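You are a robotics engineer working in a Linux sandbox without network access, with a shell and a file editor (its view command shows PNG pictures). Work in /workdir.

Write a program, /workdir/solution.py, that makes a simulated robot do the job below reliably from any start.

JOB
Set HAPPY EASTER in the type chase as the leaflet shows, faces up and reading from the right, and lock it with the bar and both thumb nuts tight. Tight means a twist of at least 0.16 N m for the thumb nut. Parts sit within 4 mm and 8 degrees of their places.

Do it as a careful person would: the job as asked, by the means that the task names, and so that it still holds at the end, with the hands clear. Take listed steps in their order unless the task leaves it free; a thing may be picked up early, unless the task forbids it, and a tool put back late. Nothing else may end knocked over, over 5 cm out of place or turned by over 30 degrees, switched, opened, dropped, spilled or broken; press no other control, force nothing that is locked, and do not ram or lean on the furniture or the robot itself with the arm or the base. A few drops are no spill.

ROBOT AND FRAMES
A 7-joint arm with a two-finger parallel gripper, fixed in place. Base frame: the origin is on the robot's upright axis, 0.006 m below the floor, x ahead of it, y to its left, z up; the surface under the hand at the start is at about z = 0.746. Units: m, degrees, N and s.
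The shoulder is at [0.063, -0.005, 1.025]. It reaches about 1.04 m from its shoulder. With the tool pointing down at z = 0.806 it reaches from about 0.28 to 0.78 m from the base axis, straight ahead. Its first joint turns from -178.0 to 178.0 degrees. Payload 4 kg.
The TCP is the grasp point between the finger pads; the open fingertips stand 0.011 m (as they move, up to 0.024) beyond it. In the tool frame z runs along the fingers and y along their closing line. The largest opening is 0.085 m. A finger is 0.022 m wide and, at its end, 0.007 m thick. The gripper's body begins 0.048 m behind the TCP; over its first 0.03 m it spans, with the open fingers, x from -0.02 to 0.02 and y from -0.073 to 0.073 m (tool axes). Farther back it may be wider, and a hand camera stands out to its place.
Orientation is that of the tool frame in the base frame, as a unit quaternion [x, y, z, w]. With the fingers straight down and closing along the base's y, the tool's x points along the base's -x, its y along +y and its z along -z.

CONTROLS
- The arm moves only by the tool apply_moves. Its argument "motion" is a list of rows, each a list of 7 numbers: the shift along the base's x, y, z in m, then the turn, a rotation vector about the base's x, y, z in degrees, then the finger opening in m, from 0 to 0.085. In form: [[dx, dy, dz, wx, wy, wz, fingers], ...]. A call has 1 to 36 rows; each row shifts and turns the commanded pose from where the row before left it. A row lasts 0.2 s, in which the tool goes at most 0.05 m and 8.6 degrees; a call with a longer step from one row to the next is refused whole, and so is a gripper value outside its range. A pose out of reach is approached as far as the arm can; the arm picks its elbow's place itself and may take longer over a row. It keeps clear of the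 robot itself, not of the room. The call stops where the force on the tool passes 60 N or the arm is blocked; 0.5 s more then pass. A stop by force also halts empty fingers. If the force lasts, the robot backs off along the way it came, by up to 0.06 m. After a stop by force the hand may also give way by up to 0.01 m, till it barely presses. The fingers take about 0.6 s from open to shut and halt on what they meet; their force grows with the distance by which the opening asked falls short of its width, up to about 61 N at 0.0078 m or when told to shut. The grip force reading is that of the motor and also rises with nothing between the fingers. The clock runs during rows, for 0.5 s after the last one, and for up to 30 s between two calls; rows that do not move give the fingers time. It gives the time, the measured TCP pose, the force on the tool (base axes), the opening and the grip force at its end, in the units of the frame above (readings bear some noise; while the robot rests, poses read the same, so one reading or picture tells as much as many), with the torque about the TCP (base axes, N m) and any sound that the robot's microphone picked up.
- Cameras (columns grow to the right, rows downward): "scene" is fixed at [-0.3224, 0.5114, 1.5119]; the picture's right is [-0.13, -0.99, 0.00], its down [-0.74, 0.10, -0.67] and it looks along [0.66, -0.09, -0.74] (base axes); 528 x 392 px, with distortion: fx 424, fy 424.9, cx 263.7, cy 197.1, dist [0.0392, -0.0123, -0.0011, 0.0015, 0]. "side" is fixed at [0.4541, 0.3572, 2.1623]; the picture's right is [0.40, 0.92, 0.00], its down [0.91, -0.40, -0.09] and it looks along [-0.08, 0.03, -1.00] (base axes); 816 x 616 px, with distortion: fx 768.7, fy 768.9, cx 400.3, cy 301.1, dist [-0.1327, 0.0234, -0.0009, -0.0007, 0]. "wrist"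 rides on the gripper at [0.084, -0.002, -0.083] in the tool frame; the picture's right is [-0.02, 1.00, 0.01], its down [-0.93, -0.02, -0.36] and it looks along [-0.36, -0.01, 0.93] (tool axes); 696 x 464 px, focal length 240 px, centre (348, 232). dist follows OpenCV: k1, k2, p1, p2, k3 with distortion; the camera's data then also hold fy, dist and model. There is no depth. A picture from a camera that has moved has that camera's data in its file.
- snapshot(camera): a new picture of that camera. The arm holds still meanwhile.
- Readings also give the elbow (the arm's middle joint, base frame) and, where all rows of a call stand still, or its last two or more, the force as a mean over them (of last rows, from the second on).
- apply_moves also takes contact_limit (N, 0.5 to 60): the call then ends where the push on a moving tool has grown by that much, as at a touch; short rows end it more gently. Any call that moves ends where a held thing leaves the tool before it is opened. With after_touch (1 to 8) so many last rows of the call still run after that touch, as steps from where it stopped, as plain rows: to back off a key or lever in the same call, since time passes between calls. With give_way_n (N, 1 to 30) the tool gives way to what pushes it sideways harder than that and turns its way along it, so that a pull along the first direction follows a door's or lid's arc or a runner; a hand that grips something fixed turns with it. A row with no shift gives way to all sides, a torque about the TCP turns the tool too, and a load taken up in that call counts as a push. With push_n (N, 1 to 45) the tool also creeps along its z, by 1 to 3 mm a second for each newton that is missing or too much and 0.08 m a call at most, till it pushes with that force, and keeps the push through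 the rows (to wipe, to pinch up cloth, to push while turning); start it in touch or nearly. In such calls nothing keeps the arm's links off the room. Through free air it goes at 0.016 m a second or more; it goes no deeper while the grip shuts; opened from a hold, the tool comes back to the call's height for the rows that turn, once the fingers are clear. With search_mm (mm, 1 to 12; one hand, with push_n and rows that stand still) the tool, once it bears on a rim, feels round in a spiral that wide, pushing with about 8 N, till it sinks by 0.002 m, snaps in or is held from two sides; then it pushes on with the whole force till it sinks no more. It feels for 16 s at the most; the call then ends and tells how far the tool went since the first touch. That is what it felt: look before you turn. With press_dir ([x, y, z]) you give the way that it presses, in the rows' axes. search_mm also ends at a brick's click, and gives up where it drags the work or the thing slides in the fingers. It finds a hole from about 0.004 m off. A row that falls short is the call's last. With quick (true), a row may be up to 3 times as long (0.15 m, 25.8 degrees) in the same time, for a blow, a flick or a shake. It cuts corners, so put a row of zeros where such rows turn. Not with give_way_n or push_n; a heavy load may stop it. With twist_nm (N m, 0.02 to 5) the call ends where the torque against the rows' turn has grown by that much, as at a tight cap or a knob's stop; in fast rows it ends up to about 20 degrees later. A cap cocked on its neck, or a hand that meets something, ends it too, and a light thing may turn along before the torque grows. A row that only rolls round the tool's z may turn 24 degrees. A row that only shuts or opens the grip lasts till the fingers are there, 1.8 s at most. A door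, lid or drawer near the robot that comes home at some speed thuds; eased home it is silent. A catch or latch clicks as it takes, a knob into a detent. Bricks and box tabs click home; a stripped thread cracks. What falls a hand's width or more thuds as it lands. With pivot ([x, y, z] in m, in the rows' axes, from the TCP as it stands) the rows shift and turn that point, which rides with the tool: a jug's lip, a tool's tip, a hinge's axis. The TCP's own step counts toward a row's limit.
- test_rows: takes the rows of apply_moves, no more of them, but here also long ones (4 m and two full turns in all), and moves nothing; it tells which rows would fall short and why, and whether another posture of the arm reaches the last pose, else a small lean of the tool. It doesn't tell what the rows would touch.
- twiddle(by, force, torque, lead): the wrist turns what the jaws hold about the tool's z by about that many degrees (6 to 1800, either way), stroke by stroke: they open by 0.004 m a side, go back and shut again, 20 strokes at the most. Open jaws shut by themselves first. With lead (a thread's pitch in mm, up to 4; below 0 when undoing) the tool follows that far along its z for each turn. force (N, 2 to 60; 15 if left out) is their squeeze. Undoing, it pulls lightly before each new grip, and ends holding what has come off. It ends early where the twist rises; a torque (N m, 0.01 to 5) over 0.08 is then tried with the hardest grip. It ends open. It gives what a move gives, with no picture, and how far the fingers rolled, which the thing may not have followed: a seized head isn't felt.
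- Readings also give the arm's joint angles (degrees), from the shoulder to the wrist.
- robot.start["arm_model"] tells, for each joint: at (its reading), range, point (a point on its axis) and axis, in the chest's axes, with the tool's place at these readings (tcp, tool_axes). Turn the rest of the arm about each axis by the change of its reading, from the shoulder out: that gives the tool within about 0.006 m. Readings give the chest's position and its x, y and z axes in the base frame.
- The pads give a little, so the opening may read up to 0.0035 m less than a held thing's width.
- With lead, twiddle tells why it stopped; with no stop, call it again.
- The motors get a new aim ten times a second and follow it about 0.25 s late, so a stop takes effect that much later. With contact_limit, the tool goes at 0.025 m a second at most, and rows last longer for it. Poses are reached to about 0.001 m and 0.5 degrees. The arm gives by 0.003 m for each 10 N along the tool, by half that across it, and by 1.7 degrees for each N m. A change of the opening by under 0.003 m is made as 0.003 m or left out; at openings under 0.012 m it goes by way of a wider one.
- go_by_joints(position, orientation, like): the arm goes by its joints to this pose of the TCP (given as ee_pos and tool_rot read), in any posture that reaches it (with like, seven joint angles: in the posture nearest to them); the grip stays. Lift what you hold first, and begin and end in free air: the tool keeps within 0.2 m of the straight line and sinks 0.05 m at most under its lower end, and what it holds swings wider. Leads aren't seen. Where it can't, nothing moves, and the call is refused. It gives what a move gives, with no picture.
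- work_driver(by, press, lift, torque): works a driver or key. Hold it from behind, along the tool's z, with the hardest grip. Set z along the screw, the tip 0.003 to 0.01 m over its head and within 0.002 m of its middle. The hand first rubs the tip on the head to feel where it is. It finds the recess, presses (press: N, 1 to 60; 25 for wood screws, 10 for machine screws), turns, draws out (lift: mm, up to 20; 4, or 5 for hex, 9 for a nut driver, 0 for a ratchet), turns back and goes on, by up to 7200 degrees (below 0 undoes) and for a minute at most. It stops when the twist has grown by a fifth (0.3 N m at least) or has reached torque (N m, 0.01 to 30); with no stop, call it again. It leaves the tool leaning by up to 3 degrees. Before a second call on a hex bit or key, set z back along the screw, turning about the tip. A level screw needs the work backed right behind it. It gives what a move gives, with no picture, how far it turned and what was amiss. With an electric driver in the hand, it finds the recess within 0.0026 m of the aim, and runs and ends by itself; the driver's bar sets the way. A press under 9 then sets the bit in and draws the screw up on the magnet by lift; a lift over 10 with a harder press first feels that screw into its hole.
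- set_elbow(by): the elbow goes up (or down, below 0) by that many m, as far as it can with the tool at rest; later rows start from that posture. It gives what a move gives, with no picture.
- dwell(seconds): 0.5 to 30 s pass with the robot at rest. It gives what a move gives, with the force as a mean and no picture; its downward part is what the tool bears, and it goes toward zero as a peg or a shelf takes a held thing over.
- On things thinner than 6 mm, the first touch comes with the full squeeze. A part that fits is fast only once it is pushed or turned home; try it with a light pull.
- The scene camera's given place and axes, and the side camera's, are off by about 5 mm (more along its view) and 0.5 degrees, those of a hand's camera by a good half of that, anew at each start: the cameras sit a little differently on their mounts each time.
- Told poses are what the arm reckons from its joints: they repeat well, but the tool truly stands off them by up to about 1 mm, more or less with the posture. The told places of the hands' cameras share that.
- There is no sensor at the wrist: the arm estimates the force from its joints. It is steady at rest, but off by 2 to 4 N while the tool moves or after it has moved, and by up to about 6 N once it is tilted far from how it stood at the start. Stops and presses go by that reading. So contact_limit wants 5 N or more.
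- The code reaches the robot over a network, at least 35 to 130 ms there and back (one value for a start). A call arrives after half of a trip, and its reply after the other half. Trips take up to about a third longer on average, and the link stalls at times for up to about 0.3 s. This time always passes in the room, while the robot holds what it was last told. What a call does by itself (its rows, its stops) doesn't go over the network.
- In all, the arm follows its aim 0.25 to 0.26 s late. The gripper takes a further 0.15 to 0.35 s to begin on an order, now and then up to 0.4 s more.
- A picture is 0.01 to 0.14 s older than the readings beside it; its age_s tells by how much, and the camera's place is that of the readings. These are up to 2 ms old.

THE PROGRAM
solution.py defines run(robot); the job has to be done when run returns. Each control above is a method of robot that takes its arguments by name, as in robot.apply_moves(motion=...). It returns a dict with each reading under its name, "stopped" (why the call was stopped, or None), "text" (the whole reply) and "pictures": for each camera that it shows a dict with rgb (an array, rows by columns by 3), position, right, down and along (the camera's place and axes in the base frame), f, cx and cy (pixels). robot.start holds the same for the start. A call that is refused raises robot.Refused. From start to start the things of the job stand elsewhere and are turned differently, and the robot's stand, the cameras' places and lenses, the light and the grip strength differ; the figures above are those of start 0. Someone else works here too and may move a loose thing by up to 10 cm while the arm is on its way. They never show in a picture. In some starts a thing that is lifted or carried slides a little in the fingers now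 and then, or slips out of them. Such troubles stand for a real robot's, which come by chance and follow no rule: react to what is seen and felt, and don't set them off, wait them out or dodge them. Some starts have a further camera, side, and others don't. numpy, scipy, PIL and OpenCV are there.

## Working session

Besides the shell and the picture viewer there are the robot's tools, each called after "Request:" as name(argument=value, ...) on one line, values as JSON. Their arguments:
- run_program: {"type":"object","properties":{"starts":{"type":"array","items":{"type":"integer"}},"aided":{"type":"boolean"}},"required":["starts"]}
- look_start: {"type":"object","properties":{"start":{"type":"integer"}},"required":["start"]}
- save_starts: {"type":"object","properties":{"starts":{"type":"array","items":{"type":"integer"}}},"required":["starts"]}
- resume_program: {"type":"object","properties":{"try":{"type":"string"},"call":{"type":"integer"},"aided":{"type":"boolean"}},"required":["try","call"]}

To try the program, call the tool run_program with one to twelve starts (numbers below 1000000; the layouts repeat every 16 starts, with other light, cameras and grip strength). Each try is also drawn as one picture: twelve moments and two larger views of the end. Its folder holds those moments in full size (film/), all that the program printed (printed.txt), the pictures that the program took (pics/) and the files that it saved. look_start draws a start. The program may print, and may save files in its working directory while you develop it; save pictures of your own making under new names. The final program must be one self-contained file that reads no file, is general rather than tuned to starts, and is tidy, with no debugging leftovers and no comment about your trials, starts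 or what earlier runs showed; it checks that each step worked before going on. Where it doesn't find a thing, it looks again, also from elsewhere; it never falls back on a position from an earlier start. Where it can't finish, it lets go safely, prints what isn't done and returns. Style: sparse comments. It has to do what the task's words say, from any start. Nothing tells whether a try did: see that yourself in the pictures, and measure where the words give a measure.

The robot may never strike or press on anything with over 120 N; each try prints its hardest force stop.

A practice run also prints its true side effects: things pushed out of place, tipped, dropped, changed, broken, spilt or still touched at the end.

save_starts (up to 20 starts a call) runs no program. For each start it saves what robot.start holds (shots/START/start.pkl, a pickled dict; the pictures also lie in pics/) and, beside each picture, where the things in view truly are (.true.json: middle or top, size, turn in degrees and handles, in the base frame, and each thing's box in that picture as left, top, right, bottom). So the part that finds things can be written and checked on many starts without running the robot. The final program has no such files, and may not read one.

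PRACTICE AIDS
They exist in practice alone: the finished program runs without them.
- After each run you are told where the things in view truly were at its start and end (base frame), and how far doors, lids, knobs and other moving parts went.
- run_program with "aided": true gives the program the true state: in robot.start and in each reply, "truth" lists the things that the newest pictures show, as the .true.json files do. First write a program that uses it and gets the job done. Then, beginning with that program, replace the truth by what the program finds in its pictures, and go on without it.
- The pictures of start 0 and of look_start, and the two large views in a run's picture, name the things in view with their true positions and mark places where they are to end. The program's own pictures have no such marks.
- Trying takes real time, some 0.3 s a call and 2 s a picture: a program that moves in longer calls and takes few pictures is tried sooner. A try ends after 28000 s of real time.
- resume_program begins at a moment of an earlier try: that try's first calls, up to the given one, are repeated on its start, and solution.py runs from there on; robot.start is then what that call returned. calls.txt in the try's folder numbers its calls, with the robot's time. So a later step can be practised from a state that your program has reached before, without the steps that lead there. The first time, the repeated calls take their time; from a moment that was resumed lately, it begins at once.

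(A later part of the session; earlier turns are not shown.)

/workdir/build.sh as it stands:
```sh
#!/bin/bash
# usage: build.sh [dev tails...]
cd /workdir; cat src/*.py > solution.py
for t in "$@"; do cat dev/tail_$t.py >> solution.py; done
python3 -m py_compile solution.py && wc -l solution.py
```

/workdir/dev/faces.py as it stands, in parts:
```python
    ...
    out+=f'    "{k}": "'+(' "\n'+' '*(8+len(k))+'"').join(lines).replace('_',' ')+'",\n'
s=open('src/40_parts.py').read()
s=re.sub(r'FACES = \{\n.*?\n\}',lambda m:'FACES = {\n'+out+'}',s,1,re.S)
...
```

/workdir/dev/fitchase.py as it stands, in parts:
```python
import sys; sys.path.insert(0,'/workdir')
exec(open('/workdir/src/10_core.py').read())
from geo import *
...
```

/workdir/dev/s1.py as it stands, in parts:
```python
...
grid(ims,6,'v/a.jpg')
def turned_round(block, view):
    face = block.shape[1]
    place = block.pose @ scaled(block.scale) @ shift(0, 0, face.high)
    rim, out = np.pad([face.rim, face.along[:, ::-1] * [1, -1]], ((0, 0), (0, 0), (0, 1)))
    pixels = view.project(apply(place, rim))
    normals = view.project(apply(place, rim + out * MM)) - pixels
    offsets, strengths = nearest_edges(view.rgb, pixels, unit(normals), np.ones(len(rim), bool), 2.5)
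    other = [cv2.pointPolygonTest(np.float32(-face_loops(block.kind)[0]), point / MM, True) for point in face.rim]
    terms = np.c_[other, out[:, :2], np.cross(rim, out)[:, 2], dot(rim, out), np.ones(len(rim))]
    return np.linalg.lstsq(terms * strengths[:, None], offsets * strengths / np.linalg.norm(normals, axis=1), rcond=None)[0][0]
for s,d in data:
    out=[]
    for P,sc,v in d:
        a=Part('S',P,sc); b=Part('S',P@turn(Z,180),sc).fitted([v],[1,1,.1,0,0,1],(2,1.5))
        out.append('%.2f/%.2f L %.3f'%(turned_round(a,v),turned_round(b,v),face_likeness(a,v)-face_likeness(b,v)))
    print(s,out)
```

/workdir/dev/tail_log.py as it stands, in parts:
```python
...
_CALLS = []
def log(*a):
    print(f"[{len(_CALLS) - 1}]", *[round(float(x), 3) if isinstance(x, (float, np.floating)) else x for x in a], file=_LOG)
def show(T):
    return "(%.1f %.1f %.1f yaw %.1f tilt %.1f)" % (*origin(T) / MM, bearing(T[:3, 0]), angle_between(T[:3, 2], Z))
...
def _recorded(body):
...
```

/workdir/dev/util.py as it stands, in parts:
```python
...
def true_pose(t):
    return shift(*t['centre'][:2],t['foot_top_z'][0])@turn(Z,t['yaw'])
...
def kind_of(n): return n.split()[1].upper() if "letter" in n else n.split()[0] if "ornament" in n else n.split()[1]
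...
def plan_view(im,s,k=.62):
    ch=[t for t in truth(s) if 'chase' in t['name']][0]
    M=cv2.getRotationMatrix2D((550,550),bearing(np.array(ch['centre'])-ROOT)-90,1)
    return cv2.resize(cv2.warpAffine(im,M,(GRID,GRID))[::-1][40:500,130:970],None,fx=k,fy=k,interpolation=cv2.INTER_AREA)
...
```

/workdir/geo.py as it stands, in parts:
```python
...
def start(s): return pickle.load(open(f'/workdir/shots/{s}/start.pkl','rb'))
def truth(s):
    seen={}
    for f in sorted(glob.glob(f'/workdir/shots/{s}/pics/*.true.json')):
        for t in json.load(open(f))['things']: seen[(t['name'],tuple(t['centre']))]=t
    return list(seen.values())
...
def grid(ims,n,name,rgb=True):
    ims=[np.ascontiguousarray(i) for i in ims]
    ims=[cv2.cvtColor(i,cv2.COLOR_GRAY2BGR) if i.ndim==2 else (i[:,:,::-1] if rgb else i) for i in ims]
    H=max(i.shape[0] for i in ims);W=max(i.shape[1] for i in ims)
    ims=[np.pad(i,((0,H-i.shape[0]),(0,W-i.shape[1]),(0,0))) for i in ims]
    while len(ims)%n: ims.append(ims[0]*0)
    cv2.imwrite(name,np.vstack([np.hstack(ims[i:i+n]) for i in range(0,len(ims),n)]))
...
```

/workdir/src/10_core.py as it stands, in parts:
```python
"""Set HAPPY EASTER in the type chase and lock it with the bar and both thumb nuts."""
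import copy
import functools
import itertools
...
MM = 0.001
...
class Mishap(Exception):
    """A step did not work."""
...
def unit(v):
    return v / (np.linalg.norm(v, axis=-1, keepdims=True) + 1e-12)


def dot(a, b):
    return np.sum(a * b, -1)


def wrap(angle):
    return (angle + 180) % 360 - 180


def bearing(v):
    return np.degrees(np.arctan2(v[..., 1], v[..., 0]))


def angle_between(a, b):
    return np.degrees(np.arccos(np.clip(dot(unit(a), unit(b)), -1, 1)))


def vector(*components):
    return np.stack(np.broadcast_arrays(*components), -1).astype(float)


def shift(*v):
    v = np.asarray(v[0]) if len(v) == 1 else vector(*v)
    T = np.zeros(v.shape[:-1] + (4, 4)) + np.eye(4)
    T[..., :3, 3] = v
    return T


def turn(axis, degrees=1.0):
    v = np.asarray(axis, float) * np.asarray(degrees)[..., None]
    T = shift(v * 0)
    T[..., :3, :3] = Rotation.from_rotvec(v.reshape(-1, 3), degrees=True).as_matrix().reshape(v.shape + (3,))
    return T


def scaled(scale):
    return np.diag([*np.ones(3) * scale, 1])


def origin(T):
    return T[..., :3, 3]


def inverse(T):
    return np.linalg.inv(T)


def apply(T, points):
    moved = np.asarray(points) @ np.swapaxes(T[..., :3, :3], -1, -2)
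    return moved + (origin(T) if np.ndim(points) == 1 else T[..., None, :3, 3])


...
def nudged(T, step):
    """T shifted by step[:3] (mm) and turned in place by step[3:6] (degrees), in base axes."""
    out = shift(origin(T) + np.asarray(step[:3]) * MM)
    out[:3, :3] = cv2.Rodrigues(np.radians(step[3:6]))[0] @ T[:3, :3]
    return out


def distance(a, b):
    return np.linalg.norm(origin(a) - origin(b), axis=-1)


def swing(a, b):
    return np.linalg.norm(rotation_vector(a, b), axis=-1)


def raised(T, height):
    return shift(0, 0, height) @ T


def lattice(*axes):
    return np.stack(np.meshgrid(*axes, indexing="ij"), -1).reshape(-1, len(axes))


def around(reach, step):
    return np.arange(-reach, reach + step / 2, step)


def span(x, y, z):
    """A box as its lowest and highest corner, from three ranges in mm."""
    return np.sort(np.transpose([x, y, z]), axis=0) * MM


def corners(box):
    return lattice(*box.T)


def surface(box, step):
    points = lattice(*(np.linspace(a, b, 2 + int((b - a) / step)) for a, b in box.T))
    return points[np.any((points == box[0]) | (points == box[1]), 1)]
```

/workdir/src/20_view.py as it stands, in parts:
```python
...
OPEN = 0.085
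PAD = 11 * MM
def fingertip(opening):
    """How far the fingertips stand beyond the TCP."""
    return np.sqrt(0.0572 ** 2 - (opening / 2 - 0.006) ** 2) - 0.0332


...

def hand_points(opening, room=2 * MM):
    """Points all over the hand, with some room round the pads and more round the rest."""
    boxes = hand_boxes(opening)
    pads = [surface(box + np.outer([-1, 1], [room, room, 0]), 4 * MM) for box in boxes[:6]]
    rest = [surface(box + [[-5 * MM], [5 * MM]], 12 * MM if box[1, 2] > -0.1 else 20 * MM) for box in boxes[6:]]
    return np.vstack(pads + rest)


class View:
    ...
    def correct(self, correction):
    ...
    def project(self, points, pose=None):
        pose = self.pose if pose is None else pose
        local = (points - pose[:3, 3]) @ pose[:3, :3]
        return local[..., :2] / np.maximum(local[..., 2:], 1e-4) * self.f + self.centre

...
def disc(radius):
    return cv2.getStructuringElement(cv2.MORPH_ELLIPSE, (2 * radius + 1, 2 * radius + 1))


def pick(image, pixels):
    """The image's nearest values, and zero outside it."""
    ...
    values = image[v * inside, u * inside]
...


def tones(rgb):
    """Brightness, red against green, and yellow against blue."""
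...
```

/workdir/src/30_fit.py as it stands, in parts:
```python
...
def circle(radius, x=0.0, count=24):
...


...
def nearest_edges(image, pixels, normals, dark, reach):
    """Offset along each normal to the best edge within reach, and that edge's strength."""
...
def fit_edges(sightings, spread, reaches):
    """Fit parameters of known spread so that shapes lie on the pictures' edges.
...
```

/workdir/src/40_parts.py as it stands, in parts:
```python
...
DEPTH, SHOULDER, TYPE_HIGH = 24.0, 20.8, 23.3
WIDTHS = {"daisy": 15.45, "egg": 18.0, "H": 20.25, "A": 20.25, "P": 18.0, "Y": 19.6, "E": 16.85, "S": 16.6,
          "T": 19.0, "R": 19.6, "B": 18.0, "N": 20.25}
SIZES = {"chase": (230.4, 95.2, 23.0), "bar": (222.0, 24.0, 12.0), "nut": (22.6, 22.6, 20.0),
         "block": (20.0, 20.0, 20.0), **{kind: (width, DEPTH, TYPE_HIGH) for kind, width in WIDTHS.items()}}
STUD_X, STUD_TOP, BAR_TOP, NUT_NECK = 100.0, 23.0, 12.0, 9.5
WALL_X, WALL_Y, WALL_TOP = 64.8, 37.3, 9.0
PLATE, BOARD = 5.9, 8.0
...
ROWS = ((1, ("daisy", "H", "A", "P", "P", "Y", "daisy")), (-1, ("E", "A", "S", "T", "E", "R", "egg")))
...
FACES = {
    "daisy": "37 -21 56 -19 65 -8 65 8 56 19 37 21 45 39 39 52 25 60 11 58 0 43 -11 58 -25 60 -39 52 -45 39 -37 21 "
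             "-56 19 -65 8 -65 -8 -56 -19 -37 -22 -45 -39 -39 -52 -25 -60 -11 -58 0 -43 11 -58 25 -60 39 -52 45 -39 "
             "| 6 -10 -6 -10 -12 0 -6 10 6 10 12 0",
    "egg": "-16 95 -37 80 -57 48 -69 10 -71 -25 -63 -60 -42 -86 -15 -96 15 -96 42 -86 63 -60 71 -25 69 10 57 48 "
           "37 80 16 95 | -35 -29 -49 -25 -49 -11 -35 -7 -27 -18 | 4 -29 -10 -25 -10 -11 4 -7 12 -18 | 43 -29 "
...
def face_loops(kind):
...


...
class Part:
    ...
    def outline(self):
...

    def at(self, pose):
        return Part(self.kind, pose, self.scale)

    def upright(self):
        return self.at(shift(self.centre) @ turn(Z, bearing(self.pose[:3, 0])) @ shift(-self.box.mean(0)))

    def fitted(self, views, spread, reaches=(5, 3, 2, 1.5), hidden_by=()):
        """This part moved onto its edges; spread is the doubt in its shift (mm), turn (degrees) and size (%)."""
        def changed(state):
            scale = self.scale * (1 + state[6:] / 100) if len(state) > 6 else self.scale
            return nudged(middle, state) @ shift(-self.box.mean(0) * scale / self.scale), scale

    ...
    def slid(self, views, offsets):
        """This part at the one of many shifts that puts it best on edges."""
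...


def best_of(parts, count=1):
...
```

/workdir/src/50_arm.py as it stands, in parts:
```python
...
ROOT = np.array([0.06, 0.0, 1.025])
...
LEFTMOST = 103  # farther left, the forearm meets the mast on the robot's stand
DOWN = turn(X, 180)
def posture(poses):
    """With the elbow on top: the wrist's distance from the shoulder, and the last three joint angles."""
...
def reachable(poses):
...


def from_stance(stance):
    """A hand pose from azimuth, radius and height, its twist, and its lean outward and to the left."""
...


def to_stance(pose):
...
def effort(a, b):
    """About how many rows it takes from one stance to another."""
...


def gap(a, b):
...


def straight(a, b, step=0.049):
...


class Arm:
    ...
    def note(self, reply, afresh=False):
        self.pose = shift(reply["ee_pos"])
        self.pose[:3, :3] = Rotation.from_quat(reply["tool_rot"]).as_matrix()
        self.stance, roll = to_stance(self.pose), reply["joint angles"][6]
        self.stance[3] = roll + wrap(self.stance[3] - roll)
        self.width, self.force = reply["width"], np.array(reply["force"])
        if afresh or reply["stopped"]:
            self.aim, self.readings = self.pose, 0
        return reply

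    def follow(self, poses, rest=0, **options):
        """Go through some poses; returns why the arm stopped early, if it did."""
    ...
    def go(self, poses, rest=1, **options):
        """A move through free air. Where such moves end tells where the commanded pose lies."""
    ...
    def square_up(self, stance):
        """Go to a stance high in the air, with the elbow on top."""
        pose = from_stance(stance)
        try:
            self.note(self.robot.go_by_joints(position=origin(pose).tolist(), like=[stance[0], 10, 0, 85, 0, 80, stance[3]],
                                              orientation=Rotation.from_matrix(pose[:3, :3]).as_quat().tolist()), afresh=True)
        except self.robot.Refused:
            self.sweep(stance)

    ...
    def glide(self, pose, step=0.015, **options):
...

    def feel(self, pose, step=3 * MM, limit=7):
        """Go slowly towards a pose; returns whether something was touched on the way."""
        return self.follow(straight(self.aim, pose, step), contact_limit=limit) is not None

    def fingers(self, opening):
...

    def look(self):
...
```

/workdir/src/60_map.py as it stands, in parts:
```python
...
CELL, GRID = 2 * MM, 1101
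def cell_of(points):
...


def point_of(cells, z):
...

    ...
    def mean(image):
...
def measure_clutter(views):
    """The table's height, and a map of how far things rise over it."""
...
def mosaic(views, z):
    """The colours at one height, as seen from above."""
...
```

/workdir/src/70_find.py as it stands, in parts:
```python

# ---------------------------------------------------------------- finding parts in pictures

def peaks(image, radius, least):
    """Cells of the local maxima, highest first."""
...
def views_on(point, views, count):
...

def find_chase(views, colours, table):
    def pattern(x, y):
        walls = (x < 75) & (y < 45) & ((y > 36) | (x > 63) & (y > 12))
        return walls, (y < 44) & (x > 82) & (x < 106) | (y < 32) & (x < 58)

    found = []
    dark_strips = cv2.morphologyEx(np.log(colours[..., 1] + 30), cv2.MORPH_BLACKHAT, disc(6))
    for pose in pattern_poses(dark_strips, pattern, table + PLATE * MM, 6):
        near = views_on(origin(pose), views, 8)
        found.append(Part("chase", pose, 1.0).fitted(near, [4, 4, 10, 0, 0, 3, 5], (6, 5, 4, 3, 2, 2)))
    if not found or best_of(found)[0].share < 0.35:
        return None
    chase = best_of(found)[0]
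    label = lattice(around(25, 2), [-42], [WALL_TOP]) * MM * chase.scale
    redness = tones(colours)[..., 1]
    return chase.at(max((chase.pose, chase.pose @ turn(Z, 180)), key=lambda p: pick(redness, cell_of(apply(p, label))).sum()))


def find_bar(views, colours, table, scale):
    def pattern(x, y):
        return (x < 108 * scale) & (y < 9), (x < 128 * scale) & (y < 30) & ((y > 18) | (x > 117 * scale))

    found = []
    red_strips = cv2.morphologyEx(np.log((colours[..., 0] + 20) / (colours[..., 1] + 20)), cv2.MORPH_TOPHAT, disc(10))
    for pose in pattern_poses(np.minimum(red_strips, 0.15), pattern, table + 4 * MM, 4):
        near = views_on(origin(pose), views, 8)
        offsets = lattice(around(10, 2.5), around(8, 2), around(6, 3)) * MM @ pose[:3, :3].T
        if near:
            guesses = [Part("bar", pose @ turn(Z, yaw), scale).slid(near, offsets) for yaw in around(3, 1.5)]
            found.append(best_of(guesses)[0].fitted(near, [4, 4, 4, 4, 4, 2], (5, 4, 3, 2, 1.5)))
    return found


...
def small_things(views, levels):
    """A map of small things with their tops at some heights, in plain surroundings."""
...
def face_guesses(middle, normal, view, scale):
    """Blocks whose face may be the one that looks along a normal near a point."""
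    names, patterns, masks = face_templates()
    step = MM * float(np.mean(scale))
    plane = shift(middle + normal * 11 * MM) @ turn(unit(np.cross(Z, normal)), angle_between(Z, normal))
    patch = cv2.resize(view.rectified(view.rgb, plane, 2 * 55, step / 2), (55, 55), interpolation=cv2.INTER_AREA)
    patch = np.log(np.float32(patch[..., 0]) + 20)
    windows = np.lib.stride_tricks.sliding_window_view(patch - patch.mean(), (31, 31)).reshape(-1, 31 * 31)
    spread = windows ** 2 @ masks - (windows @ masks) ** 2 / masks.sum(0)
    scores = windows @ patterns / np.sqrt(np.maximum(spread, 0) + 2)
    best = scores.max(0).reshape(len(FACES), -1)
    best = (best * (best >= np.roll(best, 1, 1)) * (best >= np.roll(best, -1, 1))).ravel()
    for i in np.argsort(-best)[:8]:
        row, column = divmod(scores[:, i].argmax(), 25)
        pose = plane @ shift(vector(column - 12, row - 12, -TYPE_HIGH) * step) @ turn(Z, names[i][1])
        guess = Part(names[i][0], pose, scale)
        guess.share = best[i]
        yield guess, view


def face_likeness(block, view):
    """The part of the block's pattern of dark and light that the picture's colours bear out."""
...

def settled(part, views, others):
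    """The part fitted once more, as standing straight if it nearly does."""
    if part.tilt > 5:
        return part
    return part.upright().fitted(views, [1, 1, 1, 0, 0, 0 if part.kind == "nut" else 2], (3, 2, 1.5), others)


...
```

View /workdir/v/a.jpg

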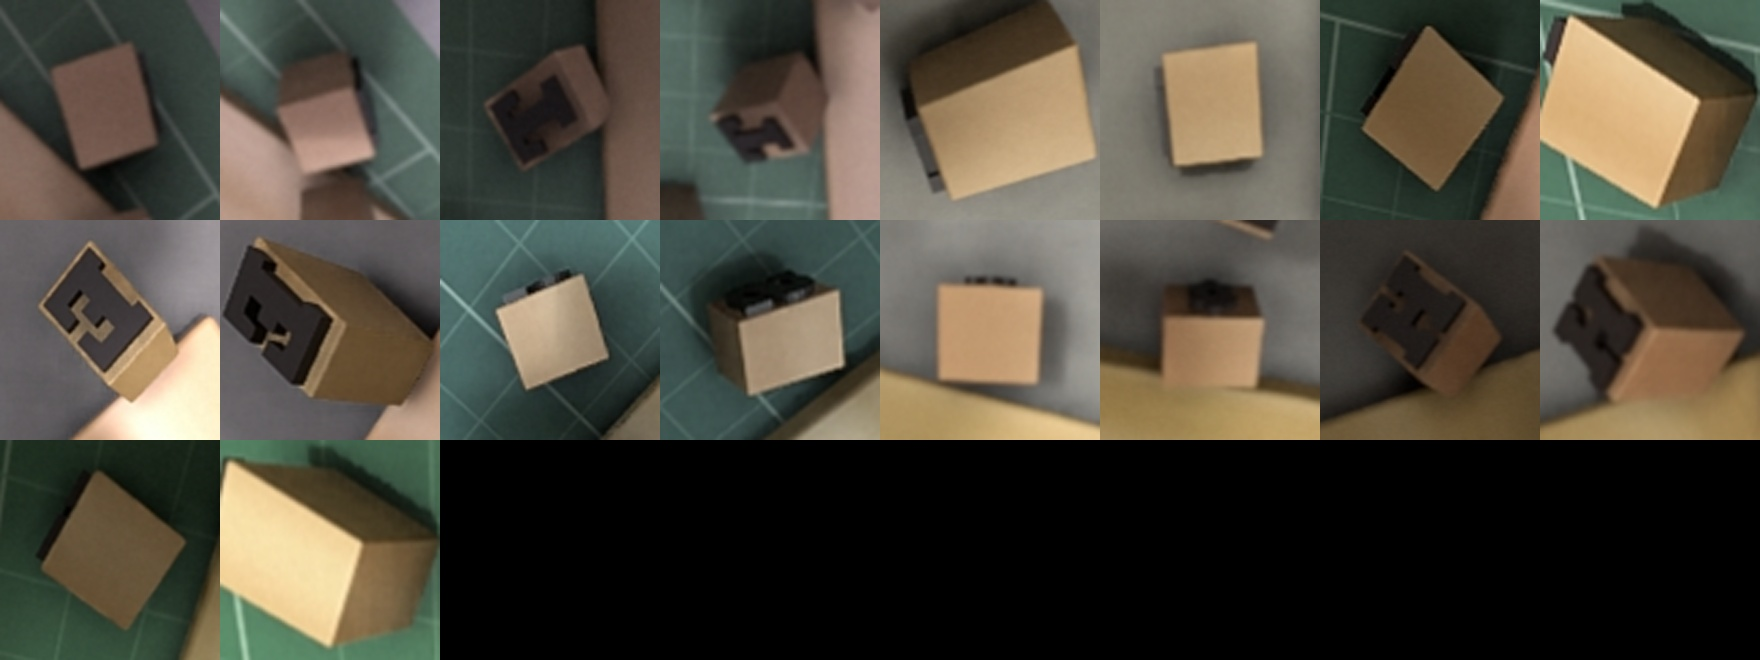

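```bash
cd /workdir && cat > src/65_terrain.py <<'E'


def stamp(image, points, value, grow=0):
    """Raise a map to a value under the outline of some points, grown by some cells."""
    hull = cv2.convexHull(np.int32(np.round(np.clip(cell_of(points), 0, GRID - 1))))
    (x0, y0), (x1, y1) = np.maximum(hull.min(0)[0] - grow, 0), hull.max(0)[0] + grow + 1
    patch = image[y0:y1, x0:x1]
    mask = cv2.dilate(cv2.fillConvexPoly(np.zeros(patch.shape, np.uint8), np.int32(hull - (x0, y0)), 1), disc(grow)) > 0
    patch[mask] = np.maximum(patch[mask], value)
    return image


def footprints(parts, grow):
    image = np.zeros((GRID, GRID), np.uint8)
    for part in parts:
        stamp(image, part.outline(), 1, grow)
    return image > 0


def range_from(point):
    return np.linalg.norm(np.moveaxis(np.indices((GRID, GRID))[::-1], 0, 2) - cell_of(point), axis=2) * CELL


def clearance(heights, poses, points):
    """For each pose, how far some points that ride with it stay above a map."""
    gaps = [np.zeros(0)]
    for first in range(0, len(poses), 200):
        moved = apply(np.asarray(poses[first:first + 200]), points)
        gaps.append(np.min(moved[..., 2] - pick(heights, cell_of(moved)), 1))
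    return np.concatenate(gaps)


def route(start, goal, heights, points):
    """Hand poses from one stance to another: as low and direct as keeps some points of the hand above a map."""
    plans = []
    for lift, radius, early in itertools.product((0, 0.006, 0.014, 0.025, 0.045, 0.08, 0.13, 0.2, 0.3),
                                                 (None, 0.62, 0.54, 0.46, 0.38, 0.32), (None, True, False)):
        stops = np.array([start, start, start, start, goal, goal, goal, goal])
        stops[1:-1, 2] = max(start[2], goal[2]) + lift
        if radius:
            stops[2:-2, 1] = radius
        if early is not None:
            stops[3:5, 3:] = (goal if early else start)[3:]
        plans.append((effort(stops[:-1], stops[1:]).sum() + 150 * lift, stops))
    for _, stops in sorted(plans, key=lambda plan: plan[0]):
        legs = [np.linspace(a, b, 2 + int(effort(a, b)))[1:] for a, b in zip(stops[1:-2], stops[2:-1]) if np.any(a != b)]
        way = np.vstack([stops[1], *legs])
        poses = from_stance(np.vstack([way, (way[1:] + way[:-1]) / 2]))
        stretch, swivel, bend, _ = posture(poses[1:])
        if (np.all((stretch > 0.252) & (stretch < 0.728) & (bend < 114) & (swivel < 100))
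                and clearance(heights, poses, points[::7]).min() > 0 and clearance(heights, poses, points).min() > 0):
            return from_stance(np.vstack([way[int(way[0, 2] == start[2]):], goal]))
    raise Mishap("there is no clear way for the hand")


class Terrain:
    """The table with its mat and boards, and whatever else stands on it."""

    def __init__(self, rise, colours, chase):
        self.table, self.rise = origin(chase.pose)[2] - PLATE * MM, rise
        near, shades = range_from(chase.centre), tones(100 * np.log(colours + 40))
        beside = footprints([chase], 25) & ~footprints([chase], 10)
        mat = np.linalg.norm((shades - np.median(shades[beside], 0)) * [0.3, 1, 1], axis=2) < 16
        self.mat = cv2.medianBlur(np.uint8(mat & (near < 0.35)), 7)
        warmth = colours[..., 0] - colours[..., 2] + 0.3 * colours[..., 1]
        plain, wood = np.percentile(warmth[(near < 0.42) & (self.mat == 0) & (rise < 0.03)], [15, 85])
        boards = cv2.morphologyEx(np.uint8(warmth > (plain + wood) / 2), cv2.MORPH_CLOSE, disc(9))
        self.boards = cv2.morphologyEx(boards, cv2.MORPH_OPEN, disc(12))
        labels = ndimage.label(self.boards)[0]
        self.ground = (self.mat > 0) | (labels > 0) & (near < 0.3) & ~np.isin(labels, labels[near > 0.55])

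    def account_for(self, part):
        self.rise[footprints([part], 12) & (self.rise < 0.06)] = 0

    def heights(self, parts):
        heights = np.float32(self.table + np.maximum(self.rise, cv2.dilate(self.boards, disc(4)) * BOARD * MM))
        for points in (apply(part.pose, corners(box)) for part in parts for box in part.boxes()):
            stamp(heights, points, points[:, 2].max())
        return heights

    def free_places(self, parts):
        """Points on the mat and the boards, and how much flat room there is round each."""
        rims = cv2.morphologyEx(self.boards, cv2.MORPH_GRADIENT, disc(3)) > 0
        room = cv2.distanceTransform(np.uint8(self.ground & ~rims & ~footprints(parts, 2) & (self.rise < 0.03)), cv2.DIST_L2, 3)
        reach = range_from(ROOT)
        room *= CELL * ((reach > 0.34) & (reach < 0.64))
        places, rooms = [], []
        while room.max() > 0.022 and len(places) < 14:
            cell = np.unravel_index(room.argmax(), room.shape)
            places.append(point_of(cell[::-1], self.table + self.boards[cell] * BOARD * MM))
            rooms.append(room[cell])
            cv2.circle(room, np.int32(cell[::-1]), 20, 0, -1)
        return np.reshape(places, (-1, 3)), np.array(rooms)
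E
python3 - <<'E'
p='src/40_parts.py'; s=open(p).read()
s=s.replace('''    def at(self, pose):
        return Part(self.kind, pose, self.scale)

    def upright(self):
        return self.at(shift(self.centre) @ turn(Z, bearing(self.pose[:3, 0])) @ shift(-self.box.mean(0)))

    def fitted(self, views, spread, reaches=(5, 3, 2, 1.5), hidden_by=()):
''','''    def boxes(self):
        if self.kind != "chase":
            return [self.box]
        quarter = (span((0, 116), (0, 48), (-1, 0)), span((0, 77), (WALL_Y, 47), (0, WALL_TOP)),
                   span((WALL_X, 77), (12, 47), (0, WALL_TOP)), span((STUD_X - 3, STUD_X + 3), (0, 3), (0, STUD_TOP)))
        return [box * signs * self.scale for box in quarter for signs in lattice((1, -1), (1, -1), [1])]

    def at(self, pose):
        return Part(self.kind, pose, self.scale)

    def turned(self, degrees):
        return self.at(self.pose @ turn(Z, degrees))

    def levelled(self):
        """This part tipped onto its nearest face."""
        slopes = self.pose[2, :3]
        up = self.pose[:3, abs(slopes).argmax()] * np.sign(slopes[abs(slopes).argmax()])
        return self.at(about(self.centre, turning(up, Z)) @ self.pose)

    def fitted(self, views, spread, reaches=(5, 3, 2, 1.5), hidden_by=(), axes=np.eye(4)):
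''')
s=s.replace('''            return nudged(middle, state) @ shift''','''            step = (state[:6].reshape(2, 3) @ axes[:3, :3].T).ravel()
            return nudged(middle, step) @ shift''')
open(p,'w').write(s)
p='src/10_core.py'; s=open(p).read()
s=s.replace('''def scaled(scale)''','''def turning(a, b):
    """The shortest turn from one direction to another."""
    return turn(unit(np.cross(a + 1e-9 * X, b)), angle_between(a, b))


def about(point, T):
    return shift(point) @ T @ shift(-point)


def scaled(scale)''')
s=s.replace("+ 1e-12)","+ 1e-20)")
open(p,'w').write(s)
E
cat > dev/t5.py <<'E'
from dev.util import *
ims=[]
for s in SURVEYS:
    T=truth(s); c=[t for t in T if 'chase' in t['name']][0]; M=np.float32(np.load(f'/tmp/mos{s}.npy')); sc=c['size'][0]/.232
    _,rise=pickle.load(open(f'runs/{SURVEYS[s]}_start{s}/clutter.pkl','rb'))
    ch=Part('chase',true_pose(c)@shift(0,0,.006),sc); t=Terrain(rise,M[0],ch)
    parts=[ch]+[Part(kind_of(x['name']),true_pose(x),sc) for x in T if 'chase' not in x['name']]
    for p in parts: t.account_for(p)
    P,R=t.free_places(parts); im=np.uint8(M[0]*np.where(t.ground,1,.55)[...,None]).copy()
    im[cv2.morphologyEx(t.boards,cv2.MORPH_GRADIENT,disc(1))>0]=(255,0,0)
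    for p,r in zip(P,R): cv2.circle(im,np.int32(cell_of(p)),int(r/CELL/3),(0,0,255),2)
    ims.append(plan_view(im,s,.55))
grid(ims,4,'v/a.jpg')
E
python3 -m dev.t5 && echo ok
```

```text
ok
```

View /workdir/v/a.jpg

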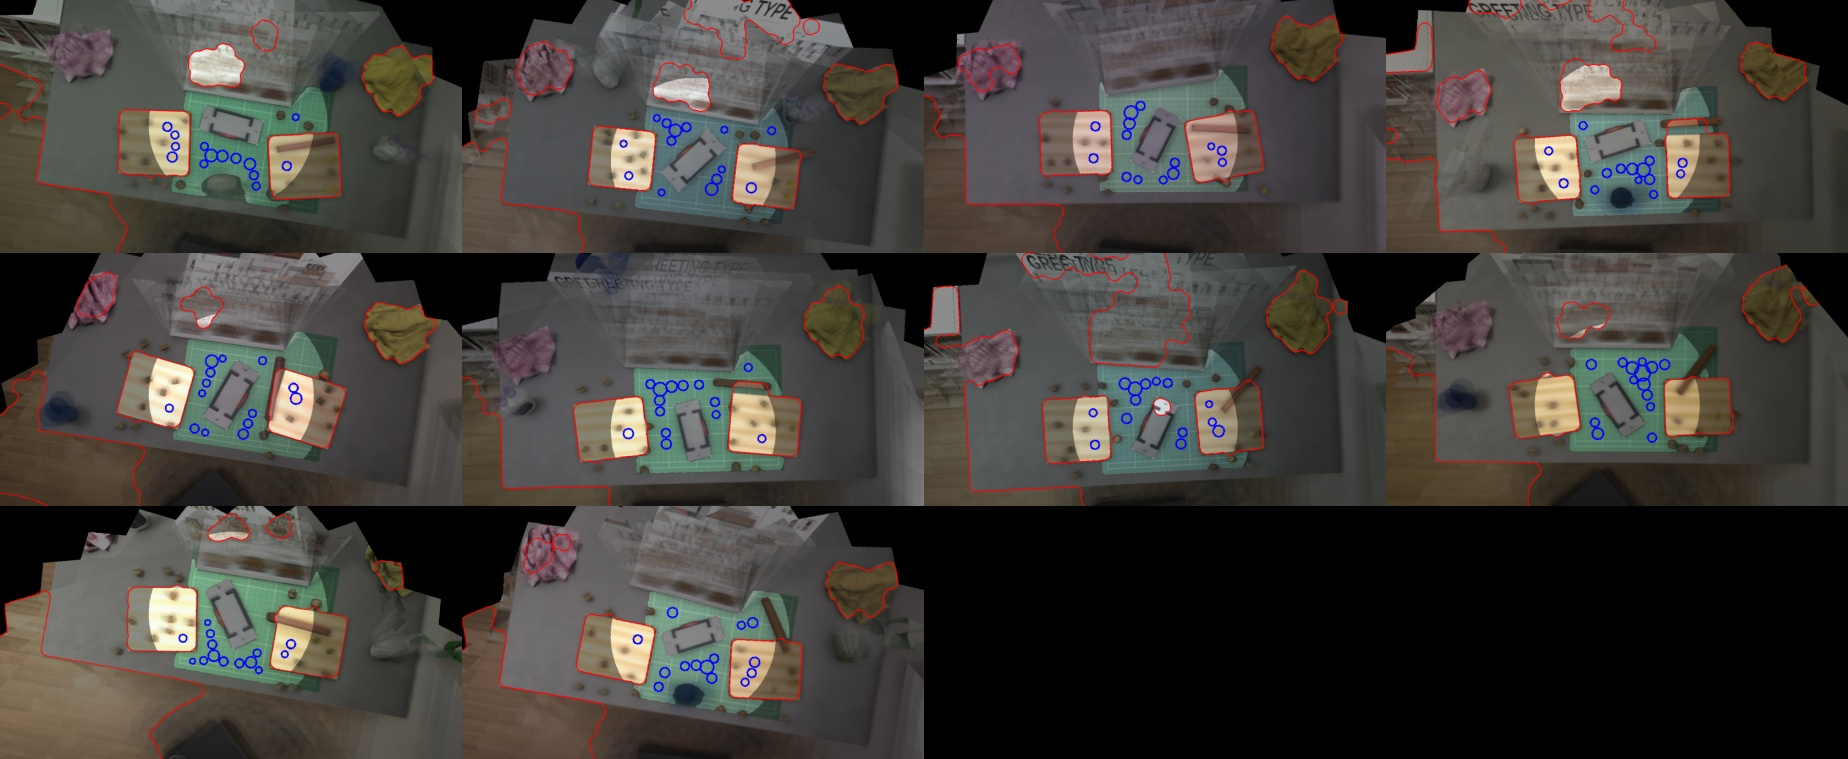

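```bash
cd /workdir && python3 - <<'E'
p='src/65_terrain.py'; s=open(p).read()
s=s[:s.index('class Terrain')]+'''class Terrain:
    """The table with its mat and boards, and whatever else stands on it."""

    def __init__(self, table, rise):
        self.table, self.rise = table, rise
        self.mat, self.boards = np.zeros((2, GRID, GRID), np.uint8)

    def map_ground(self, colours, chase, parts):
        near, shades = range_from(chase.centre), tones(100 * np.log(colours + 40))
        beside = footprints([chase], 25) & ~footprints([chase], 10)
        mat = np.linalg.norm((shades - np.median(shades[beside], 0)) * [0.3, 1, 1], axis=2) < 16
        self.mat = cv2.medianBlur(np.uint8(mat & (near < 0.33)), 7)
        warmth = colours[..., 0] - colours[..., 2] + 0.3 * colours[..., 1]
        plain, wood = np.percentile(warmth[(near < 0.42) & (self.mat == 0) & (self.rise < 0.03)], [15, 85])
        boards = np.uint8((warmth > (plain + wood) / 2) & ~footprints([chase, *parts], 2))
        closed = cv2.morphologyEx(cv2.morphologyEx(boards, cv2.MORPH_OPEN, disc(3)), cv2.MORPH_CLOSE, disc(10))
        self.boards = closed & cv2.dilate(cv2.erode(closed, disc(12)), disc(18))

    def account_for(self, part):
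        self.rise[footprints([part], 12) & (self.rise < 0.06)] = 0

    def heights(self, parts):
        tall = cv2.dilate(np.float32((self.rise > 0.06) * (self.rise + 0.012)), disc(6))
        heights = np.float32(self.table + np.max([self.rise, tall, cv2.dilate(self.boards, disc(1)) * BOARD * MM], 0))
        for points in (apply(part.pose, corners(box)) for part in parts for box in part.boxes()):
            stamp(heights, points, points[:, 2].max())
        return heights

    def free_places(self, parts):
        """Points on the mat, and how much room there is round each."""
        room = cv2.distanceTransform(self.mat * (~footprints(parts, 2) & (self.rise < 0.03)), cv2.DIST_L2, 3) * CELL
        room[abs(range_from(ROOT) - 0.49) > 0.15] = 0
        cells, rooms = [], []
        while room.max() > 0.02 and len(cells) < 12:
            cells.append(np.int32(np.unravel_index(room.argmax(), room.shape)[::-1]))
            rooms.append(room.max())
            cv2.circle(room, cells[-1], 20, 0, -1)
        if not cells:
            raise Mishap("there is no free place on the mat")
        return point_of(cells, self.table), np.array(rooms)
'''
open(p,'w').write(s)

p='src/70_find.py'; s=open(p).read()
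s=s.replace("turn(unit(np.cross(Z, normal)), angle_between(Z, normal))","turning(Z, normal)")
s=s.replace('''    found = []
    red_strips''','''    red_strips''')
s=s.replace('''            found.append(best_of(guesses)[0].fitted(near, [4, 4, 4, 4, 4, 2], (5, 4, 3, 2, 1.5)))
    return found
''','''            bar = best_of(guesses)[0].fitted(near, [4, 4, 4, 6, 4, 2], (6, 5, 4, 3, 2, 1.5))
            if bar.share > 0.66:
                return bar
    return None
''')
s=s[:s.index('def settled')]+'''def turned_round(block, view):
    """For a face that is nearly the same upside down: 0 if it stands as supposed, 1 if the other way round."""
    face = block.shape[1]
    place = block.pose @ scaled(block.scale) @ shift(0, 0, face.high)
    rim, out = np.pad([face.rim, face.along[:, ::-1] * [1, -1]], ((0, 0), (0, 0), (0, 1)))
    pixels = view.project(apply(place, rim))
    normals = view.project(apply(place, rim + out * MM)) - pixels
    offsets, strengths = nearest_edges(view.rgb, pixels, unit(normals), np.ones(len(rim), bool), 3)
    other = [cv2.pointPolygonTest(np.float32(-face_loops(block.kind)[0]), point / MM, True) for point in face.rim]
    terms = np.c_[other, out[:, :2], np.cross(rim, out)[:, 2], dot(rim, out), np.ones(len(rim))] * strengths[:, None]
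    return np.linalg.lstsq(terms, offsets * strengths / np.linalg.norm(normals, axis=1), rcond=None)[0][0]


def facing(views, point, normal):
    """The views that see a face well, the best first."""
    scores = [(dot(unit(view.eye - point), normal), np.linalg.norm(view.eye - point), view) for view in views]
    return [view for square, far, view in sorted(scores, key=lambda s: -s[0] ** 3 / s[1]) if square > 0.52]


def settled(part, views, others):
    """The part fitted once more, as lying level if it nearly does."""
    if swing(part.pose, part.levelled().pose) > 5:
        return part
    return part.levelled().fitted(views, [1, 1, 1, 0, 0, 2], (3, 2, 1.5), others)


def read_block(middle, normals, views, scale, others):
    """Matches for a block near a point, with its face along one of some normals."""
    guesses = [guess for normal in normals for view in facing(views, middle, normal)[:1]
               for guess in face_guesses(middle, normal, view, scale)]
    for guess, view in sorted(guesses, key=lambda g: -g[0].share)[:6 + len(normals) // 3]:
        sight = unit(apply(guess.pose, guess.size * Z) - view.eye)
        lean = 4 if len(normals) == 1 else 12
        block = guess.slid(views, np.outer(around(14, 1) * MM, sight))
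        block = settled(block.fitted(views, [2, 2, 2, lean, lean, 6], (5, 4, 3, 2, 1.5), others), views, others)
        likeness = [face_likeness(block, v) for v in facing(views, block.centre, block.pose[:3, 2])[:2]]
        block.share = (block.share + 2 * np.mean(likeness or [0])) / 3
        yield block


def search_body(middle, bodies, spread, views, others):
    """The best match near a point among some plain bodies, each turned in its own way."""
    offsets = lattice(around(10, 2), around(10, 2), around(7.5, 2.5)) * MM
    small = [view.halved for view in views]
    guesses = [body.at(shift(middle - body.centre) @ body.pose).slid(small, offsets) for body in bodies]
    return best_of([guess.fitted(views, spread, (6, 5, 4, 3, 2, 1.5), others) for guess in best_of(guesses, 4)])[0]


def read_nut(middle, views, scale, others):
    ways = [turn(X, 0), turn(X, 180), *(turn(Z, range(0, 360, 20)) @ turn(X, 90))]
    nut = search_body(middle, [Part("nut", way, scale) for way in ways], [2, 2, 2, 8, 8, 8], views, others)
    return settled(nut, views, others)


def read_plain_block(middle, views, scale, others):
    """The best match for a block whose face is not in sight."""
    sizes = np.array([(DEPTH, SHOULDER, 18), (18, SHOULDER, DEPTH), (18, DEPTH, TYPE_HIGH)]) / SIZES["block"] * scale
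    bodies = [Part("block", way, size) for size in sizes for way in turn(Z, range(0, 180, 10))]
    return search_body(middle, bodies, [2, 2, 2, 0, 0, 6, 6, 6, 6], views, others)


def found_again(part, views, spread, others, axes=np.eye(4)):
    """The part fitted anew, or None if the pictures don't show it there."""
    seen = part.fitted(views, spread, (6, 4, 3, 2, 1.5), others, axes)
    if part.size[0] > 0.1:
        along = seen.slid(views, np.outer(around(110, 1) * MM, seen.pose[:3, 0]))
        seen = best_of([seen, along.fitted(views, spread, (3, 2, 1.5), others, axes)])[0]
    showing = facing(views, seen.centre, seen.pose[:3, 2]) if part.kind in FACES else []
    likeness = max([face_likeness(seen, view) for view in showing] or [1])
    return seen if seen.share > 0.42 and likeness > 0.4 else None
'''
open(p,'w').write(s)

p='src/10_core.py'; s=open(p).read()
s=s.replace("import copy\n","import collections\nimport contextlib\nimport copy\n")
open(p,'w').write(s)

p='src/50_arm.py'; s=open(p).read()
s=s.replace('''        self.width, self.force = reply["width"], np.array(reply["force"])''','''        self.width, self.twist = reply["width"], reply["wrist_torque"][2]''')
s=s.replace('''    def feel(self, pose, step=3 * MM, limit=7):
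        """Go slowly towards a pose; returns whether something was touched on the way."""
        return self.follow(straight(self.aim, pose, step), contact_limit=limit) is not None
''','''    def feel(self, *poses):
        """Go slowly through some poses; returns whether something was touched on the way."""
        steps = [p for a, b in zip([self.aim, *poses], poses) for p in straight(a, b, 3 * MM)]
        return self.follow(steps, contact_limit=7) is not None
''')
open(p,'w').write(s)
E
cat > src/80_look.py <<'E'


# ---------------------------------------------------------------- looking

SIGHT_LINES = np.array([Z] + [apply(turn(Z, side) @ turn(Y, slant), Z) for slant in (18, 36, 52) for side in range(0, 360, 40)])
SLANTS = angle_between(SIGHT_LINES, Z)
NEEDED = collections.Counter(["bar", *(kind for _, row in ROWS for kind in row), "nut", "nut"])
CLEAR = 0.038  # over the table: above any part that lies on a board
SURE = 0.6


class Scout:
    """Moves the hand's camera about and keeps track of where things are.

    Loose parts have their poses in the base frame, seated ones in the chase's and the held one in the tool's.
    """

    def __init__(self, arm, azimuth):
        self.arm, self.azimuth = arm, azimuth
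        self.terrain = self.chase = self.held = None
        self.loose, self.seated, self.views, self.doubts = [], {}, [], []

    def in_hand(self):
        return [self.held.at(self.arm.pose @ self.held.pose)] if self.held else []

    def parts(self):
        return self.loose + [part.at(self.chase.pose @ part.pose) for part in self.seated.values()]

    def missing(self):
        return NEEDED - collections.Counter(part.kind for part in self.parts() + self.in_hand())

    def airspace(self):
        heights = self.terrain.heights([self.chase, *self.parts()])
        return np.maximum(cv2.dilate(heights, disc(3)) + 4 * MM, self.terrain.table + CLEAR)

    def hand_and_load(self):
        extra = apply(self.held.pose, surface(self.held.box, 6 * MM)) if self.held else hand_points(self.arm.opening)[::3]
        return np.vstack([hand_points(self.arm.width), extra])

    def above(self, pose, least=0.0):
        """A hand pose raised till the hand and its load are clear of the parts."""
        return raised(pose, max(self.terrain.table + CLEAR + 2 * MM - apply(pose, self.hand_and_load())[:, 2].min(), least))

    def travel(self, pose):
        self.arm.go(route(self.arm.stance, to_stance(pose), self.airspace(), self.hand_and_load()), rest=2)

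    def overview(self, offset=0):
        """Pictures from two arcs high over the table."""
        arm, views = self.arm, []
        sweep = np.linspace(self.azimuth - 60 - offset, min(self.azimuth + 60 + offset, LEFTMOST), 11)
        arm.opening = OPEN
        if self.chase:
            self.travel(from_stance((self.azimuth, 0.4, ROOT[2] + 0.12, 0, 3, 0)))
        else:
            arm.glide(raised(arm.aim, ROOT[2] + 0.11 - arm.stance[2]), 0.04)
        arm.square_up((self.azimuth, 0.4, ROOT[2] + 0.12, 0, 3, 0))
        for stance in ([(a, 0.35, ROOT[2] + 0.12, 0, 3, 0) for a in sweep]
                       + [(a, 0.5, ROOT[2] + 0.085, 0, 19, 0) for a in sweep[::-1]]):
            arm.sweep(stance)
            views.append(arm.look())
        return views

    def look_at(self, target, line_cost, reach=0.14, width=0.03, twists=around(150, 30), leans=(0, 18, 34)):
        """A picture of a point from the handiest place; line_cost rates each of the SIGHT_LINES."""
        arm = self.arm
        twist, lean, line, far = lattice(twists, leans, np.arange(len(SIGHT_LINES)), (1, 1.25, 1.6, 2.1, 2.8)).T
        sight = SIGHT_LINES[np.int32(line)]
        poses = from_stance(vector(bearing(target - ROOT), 0, 0, twist, lean, 0))
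        poses[:, :3, 3] = target + sight * (reach * far)[:, None] - poses[:, :3, :3] @ origin(arm.mount)
        room = cv2.distanceTransform(np.pad(arm.sample.free, 1), cv2.DIST_L2, 3)
        room = pick(room, arm.sample.project(apply(inverse(poses @ arm.mount), target), np.eye(4)))
        cost = line_cost[np.int32(line)] + effort(arm.stance, to_stance(poses)) + 35 * far + abs(lean) / 10
        fit = reachable(poses) & (room > arm.sample.f * width / (reach * far)) & np.isfinite(cost)
        if not self.held:
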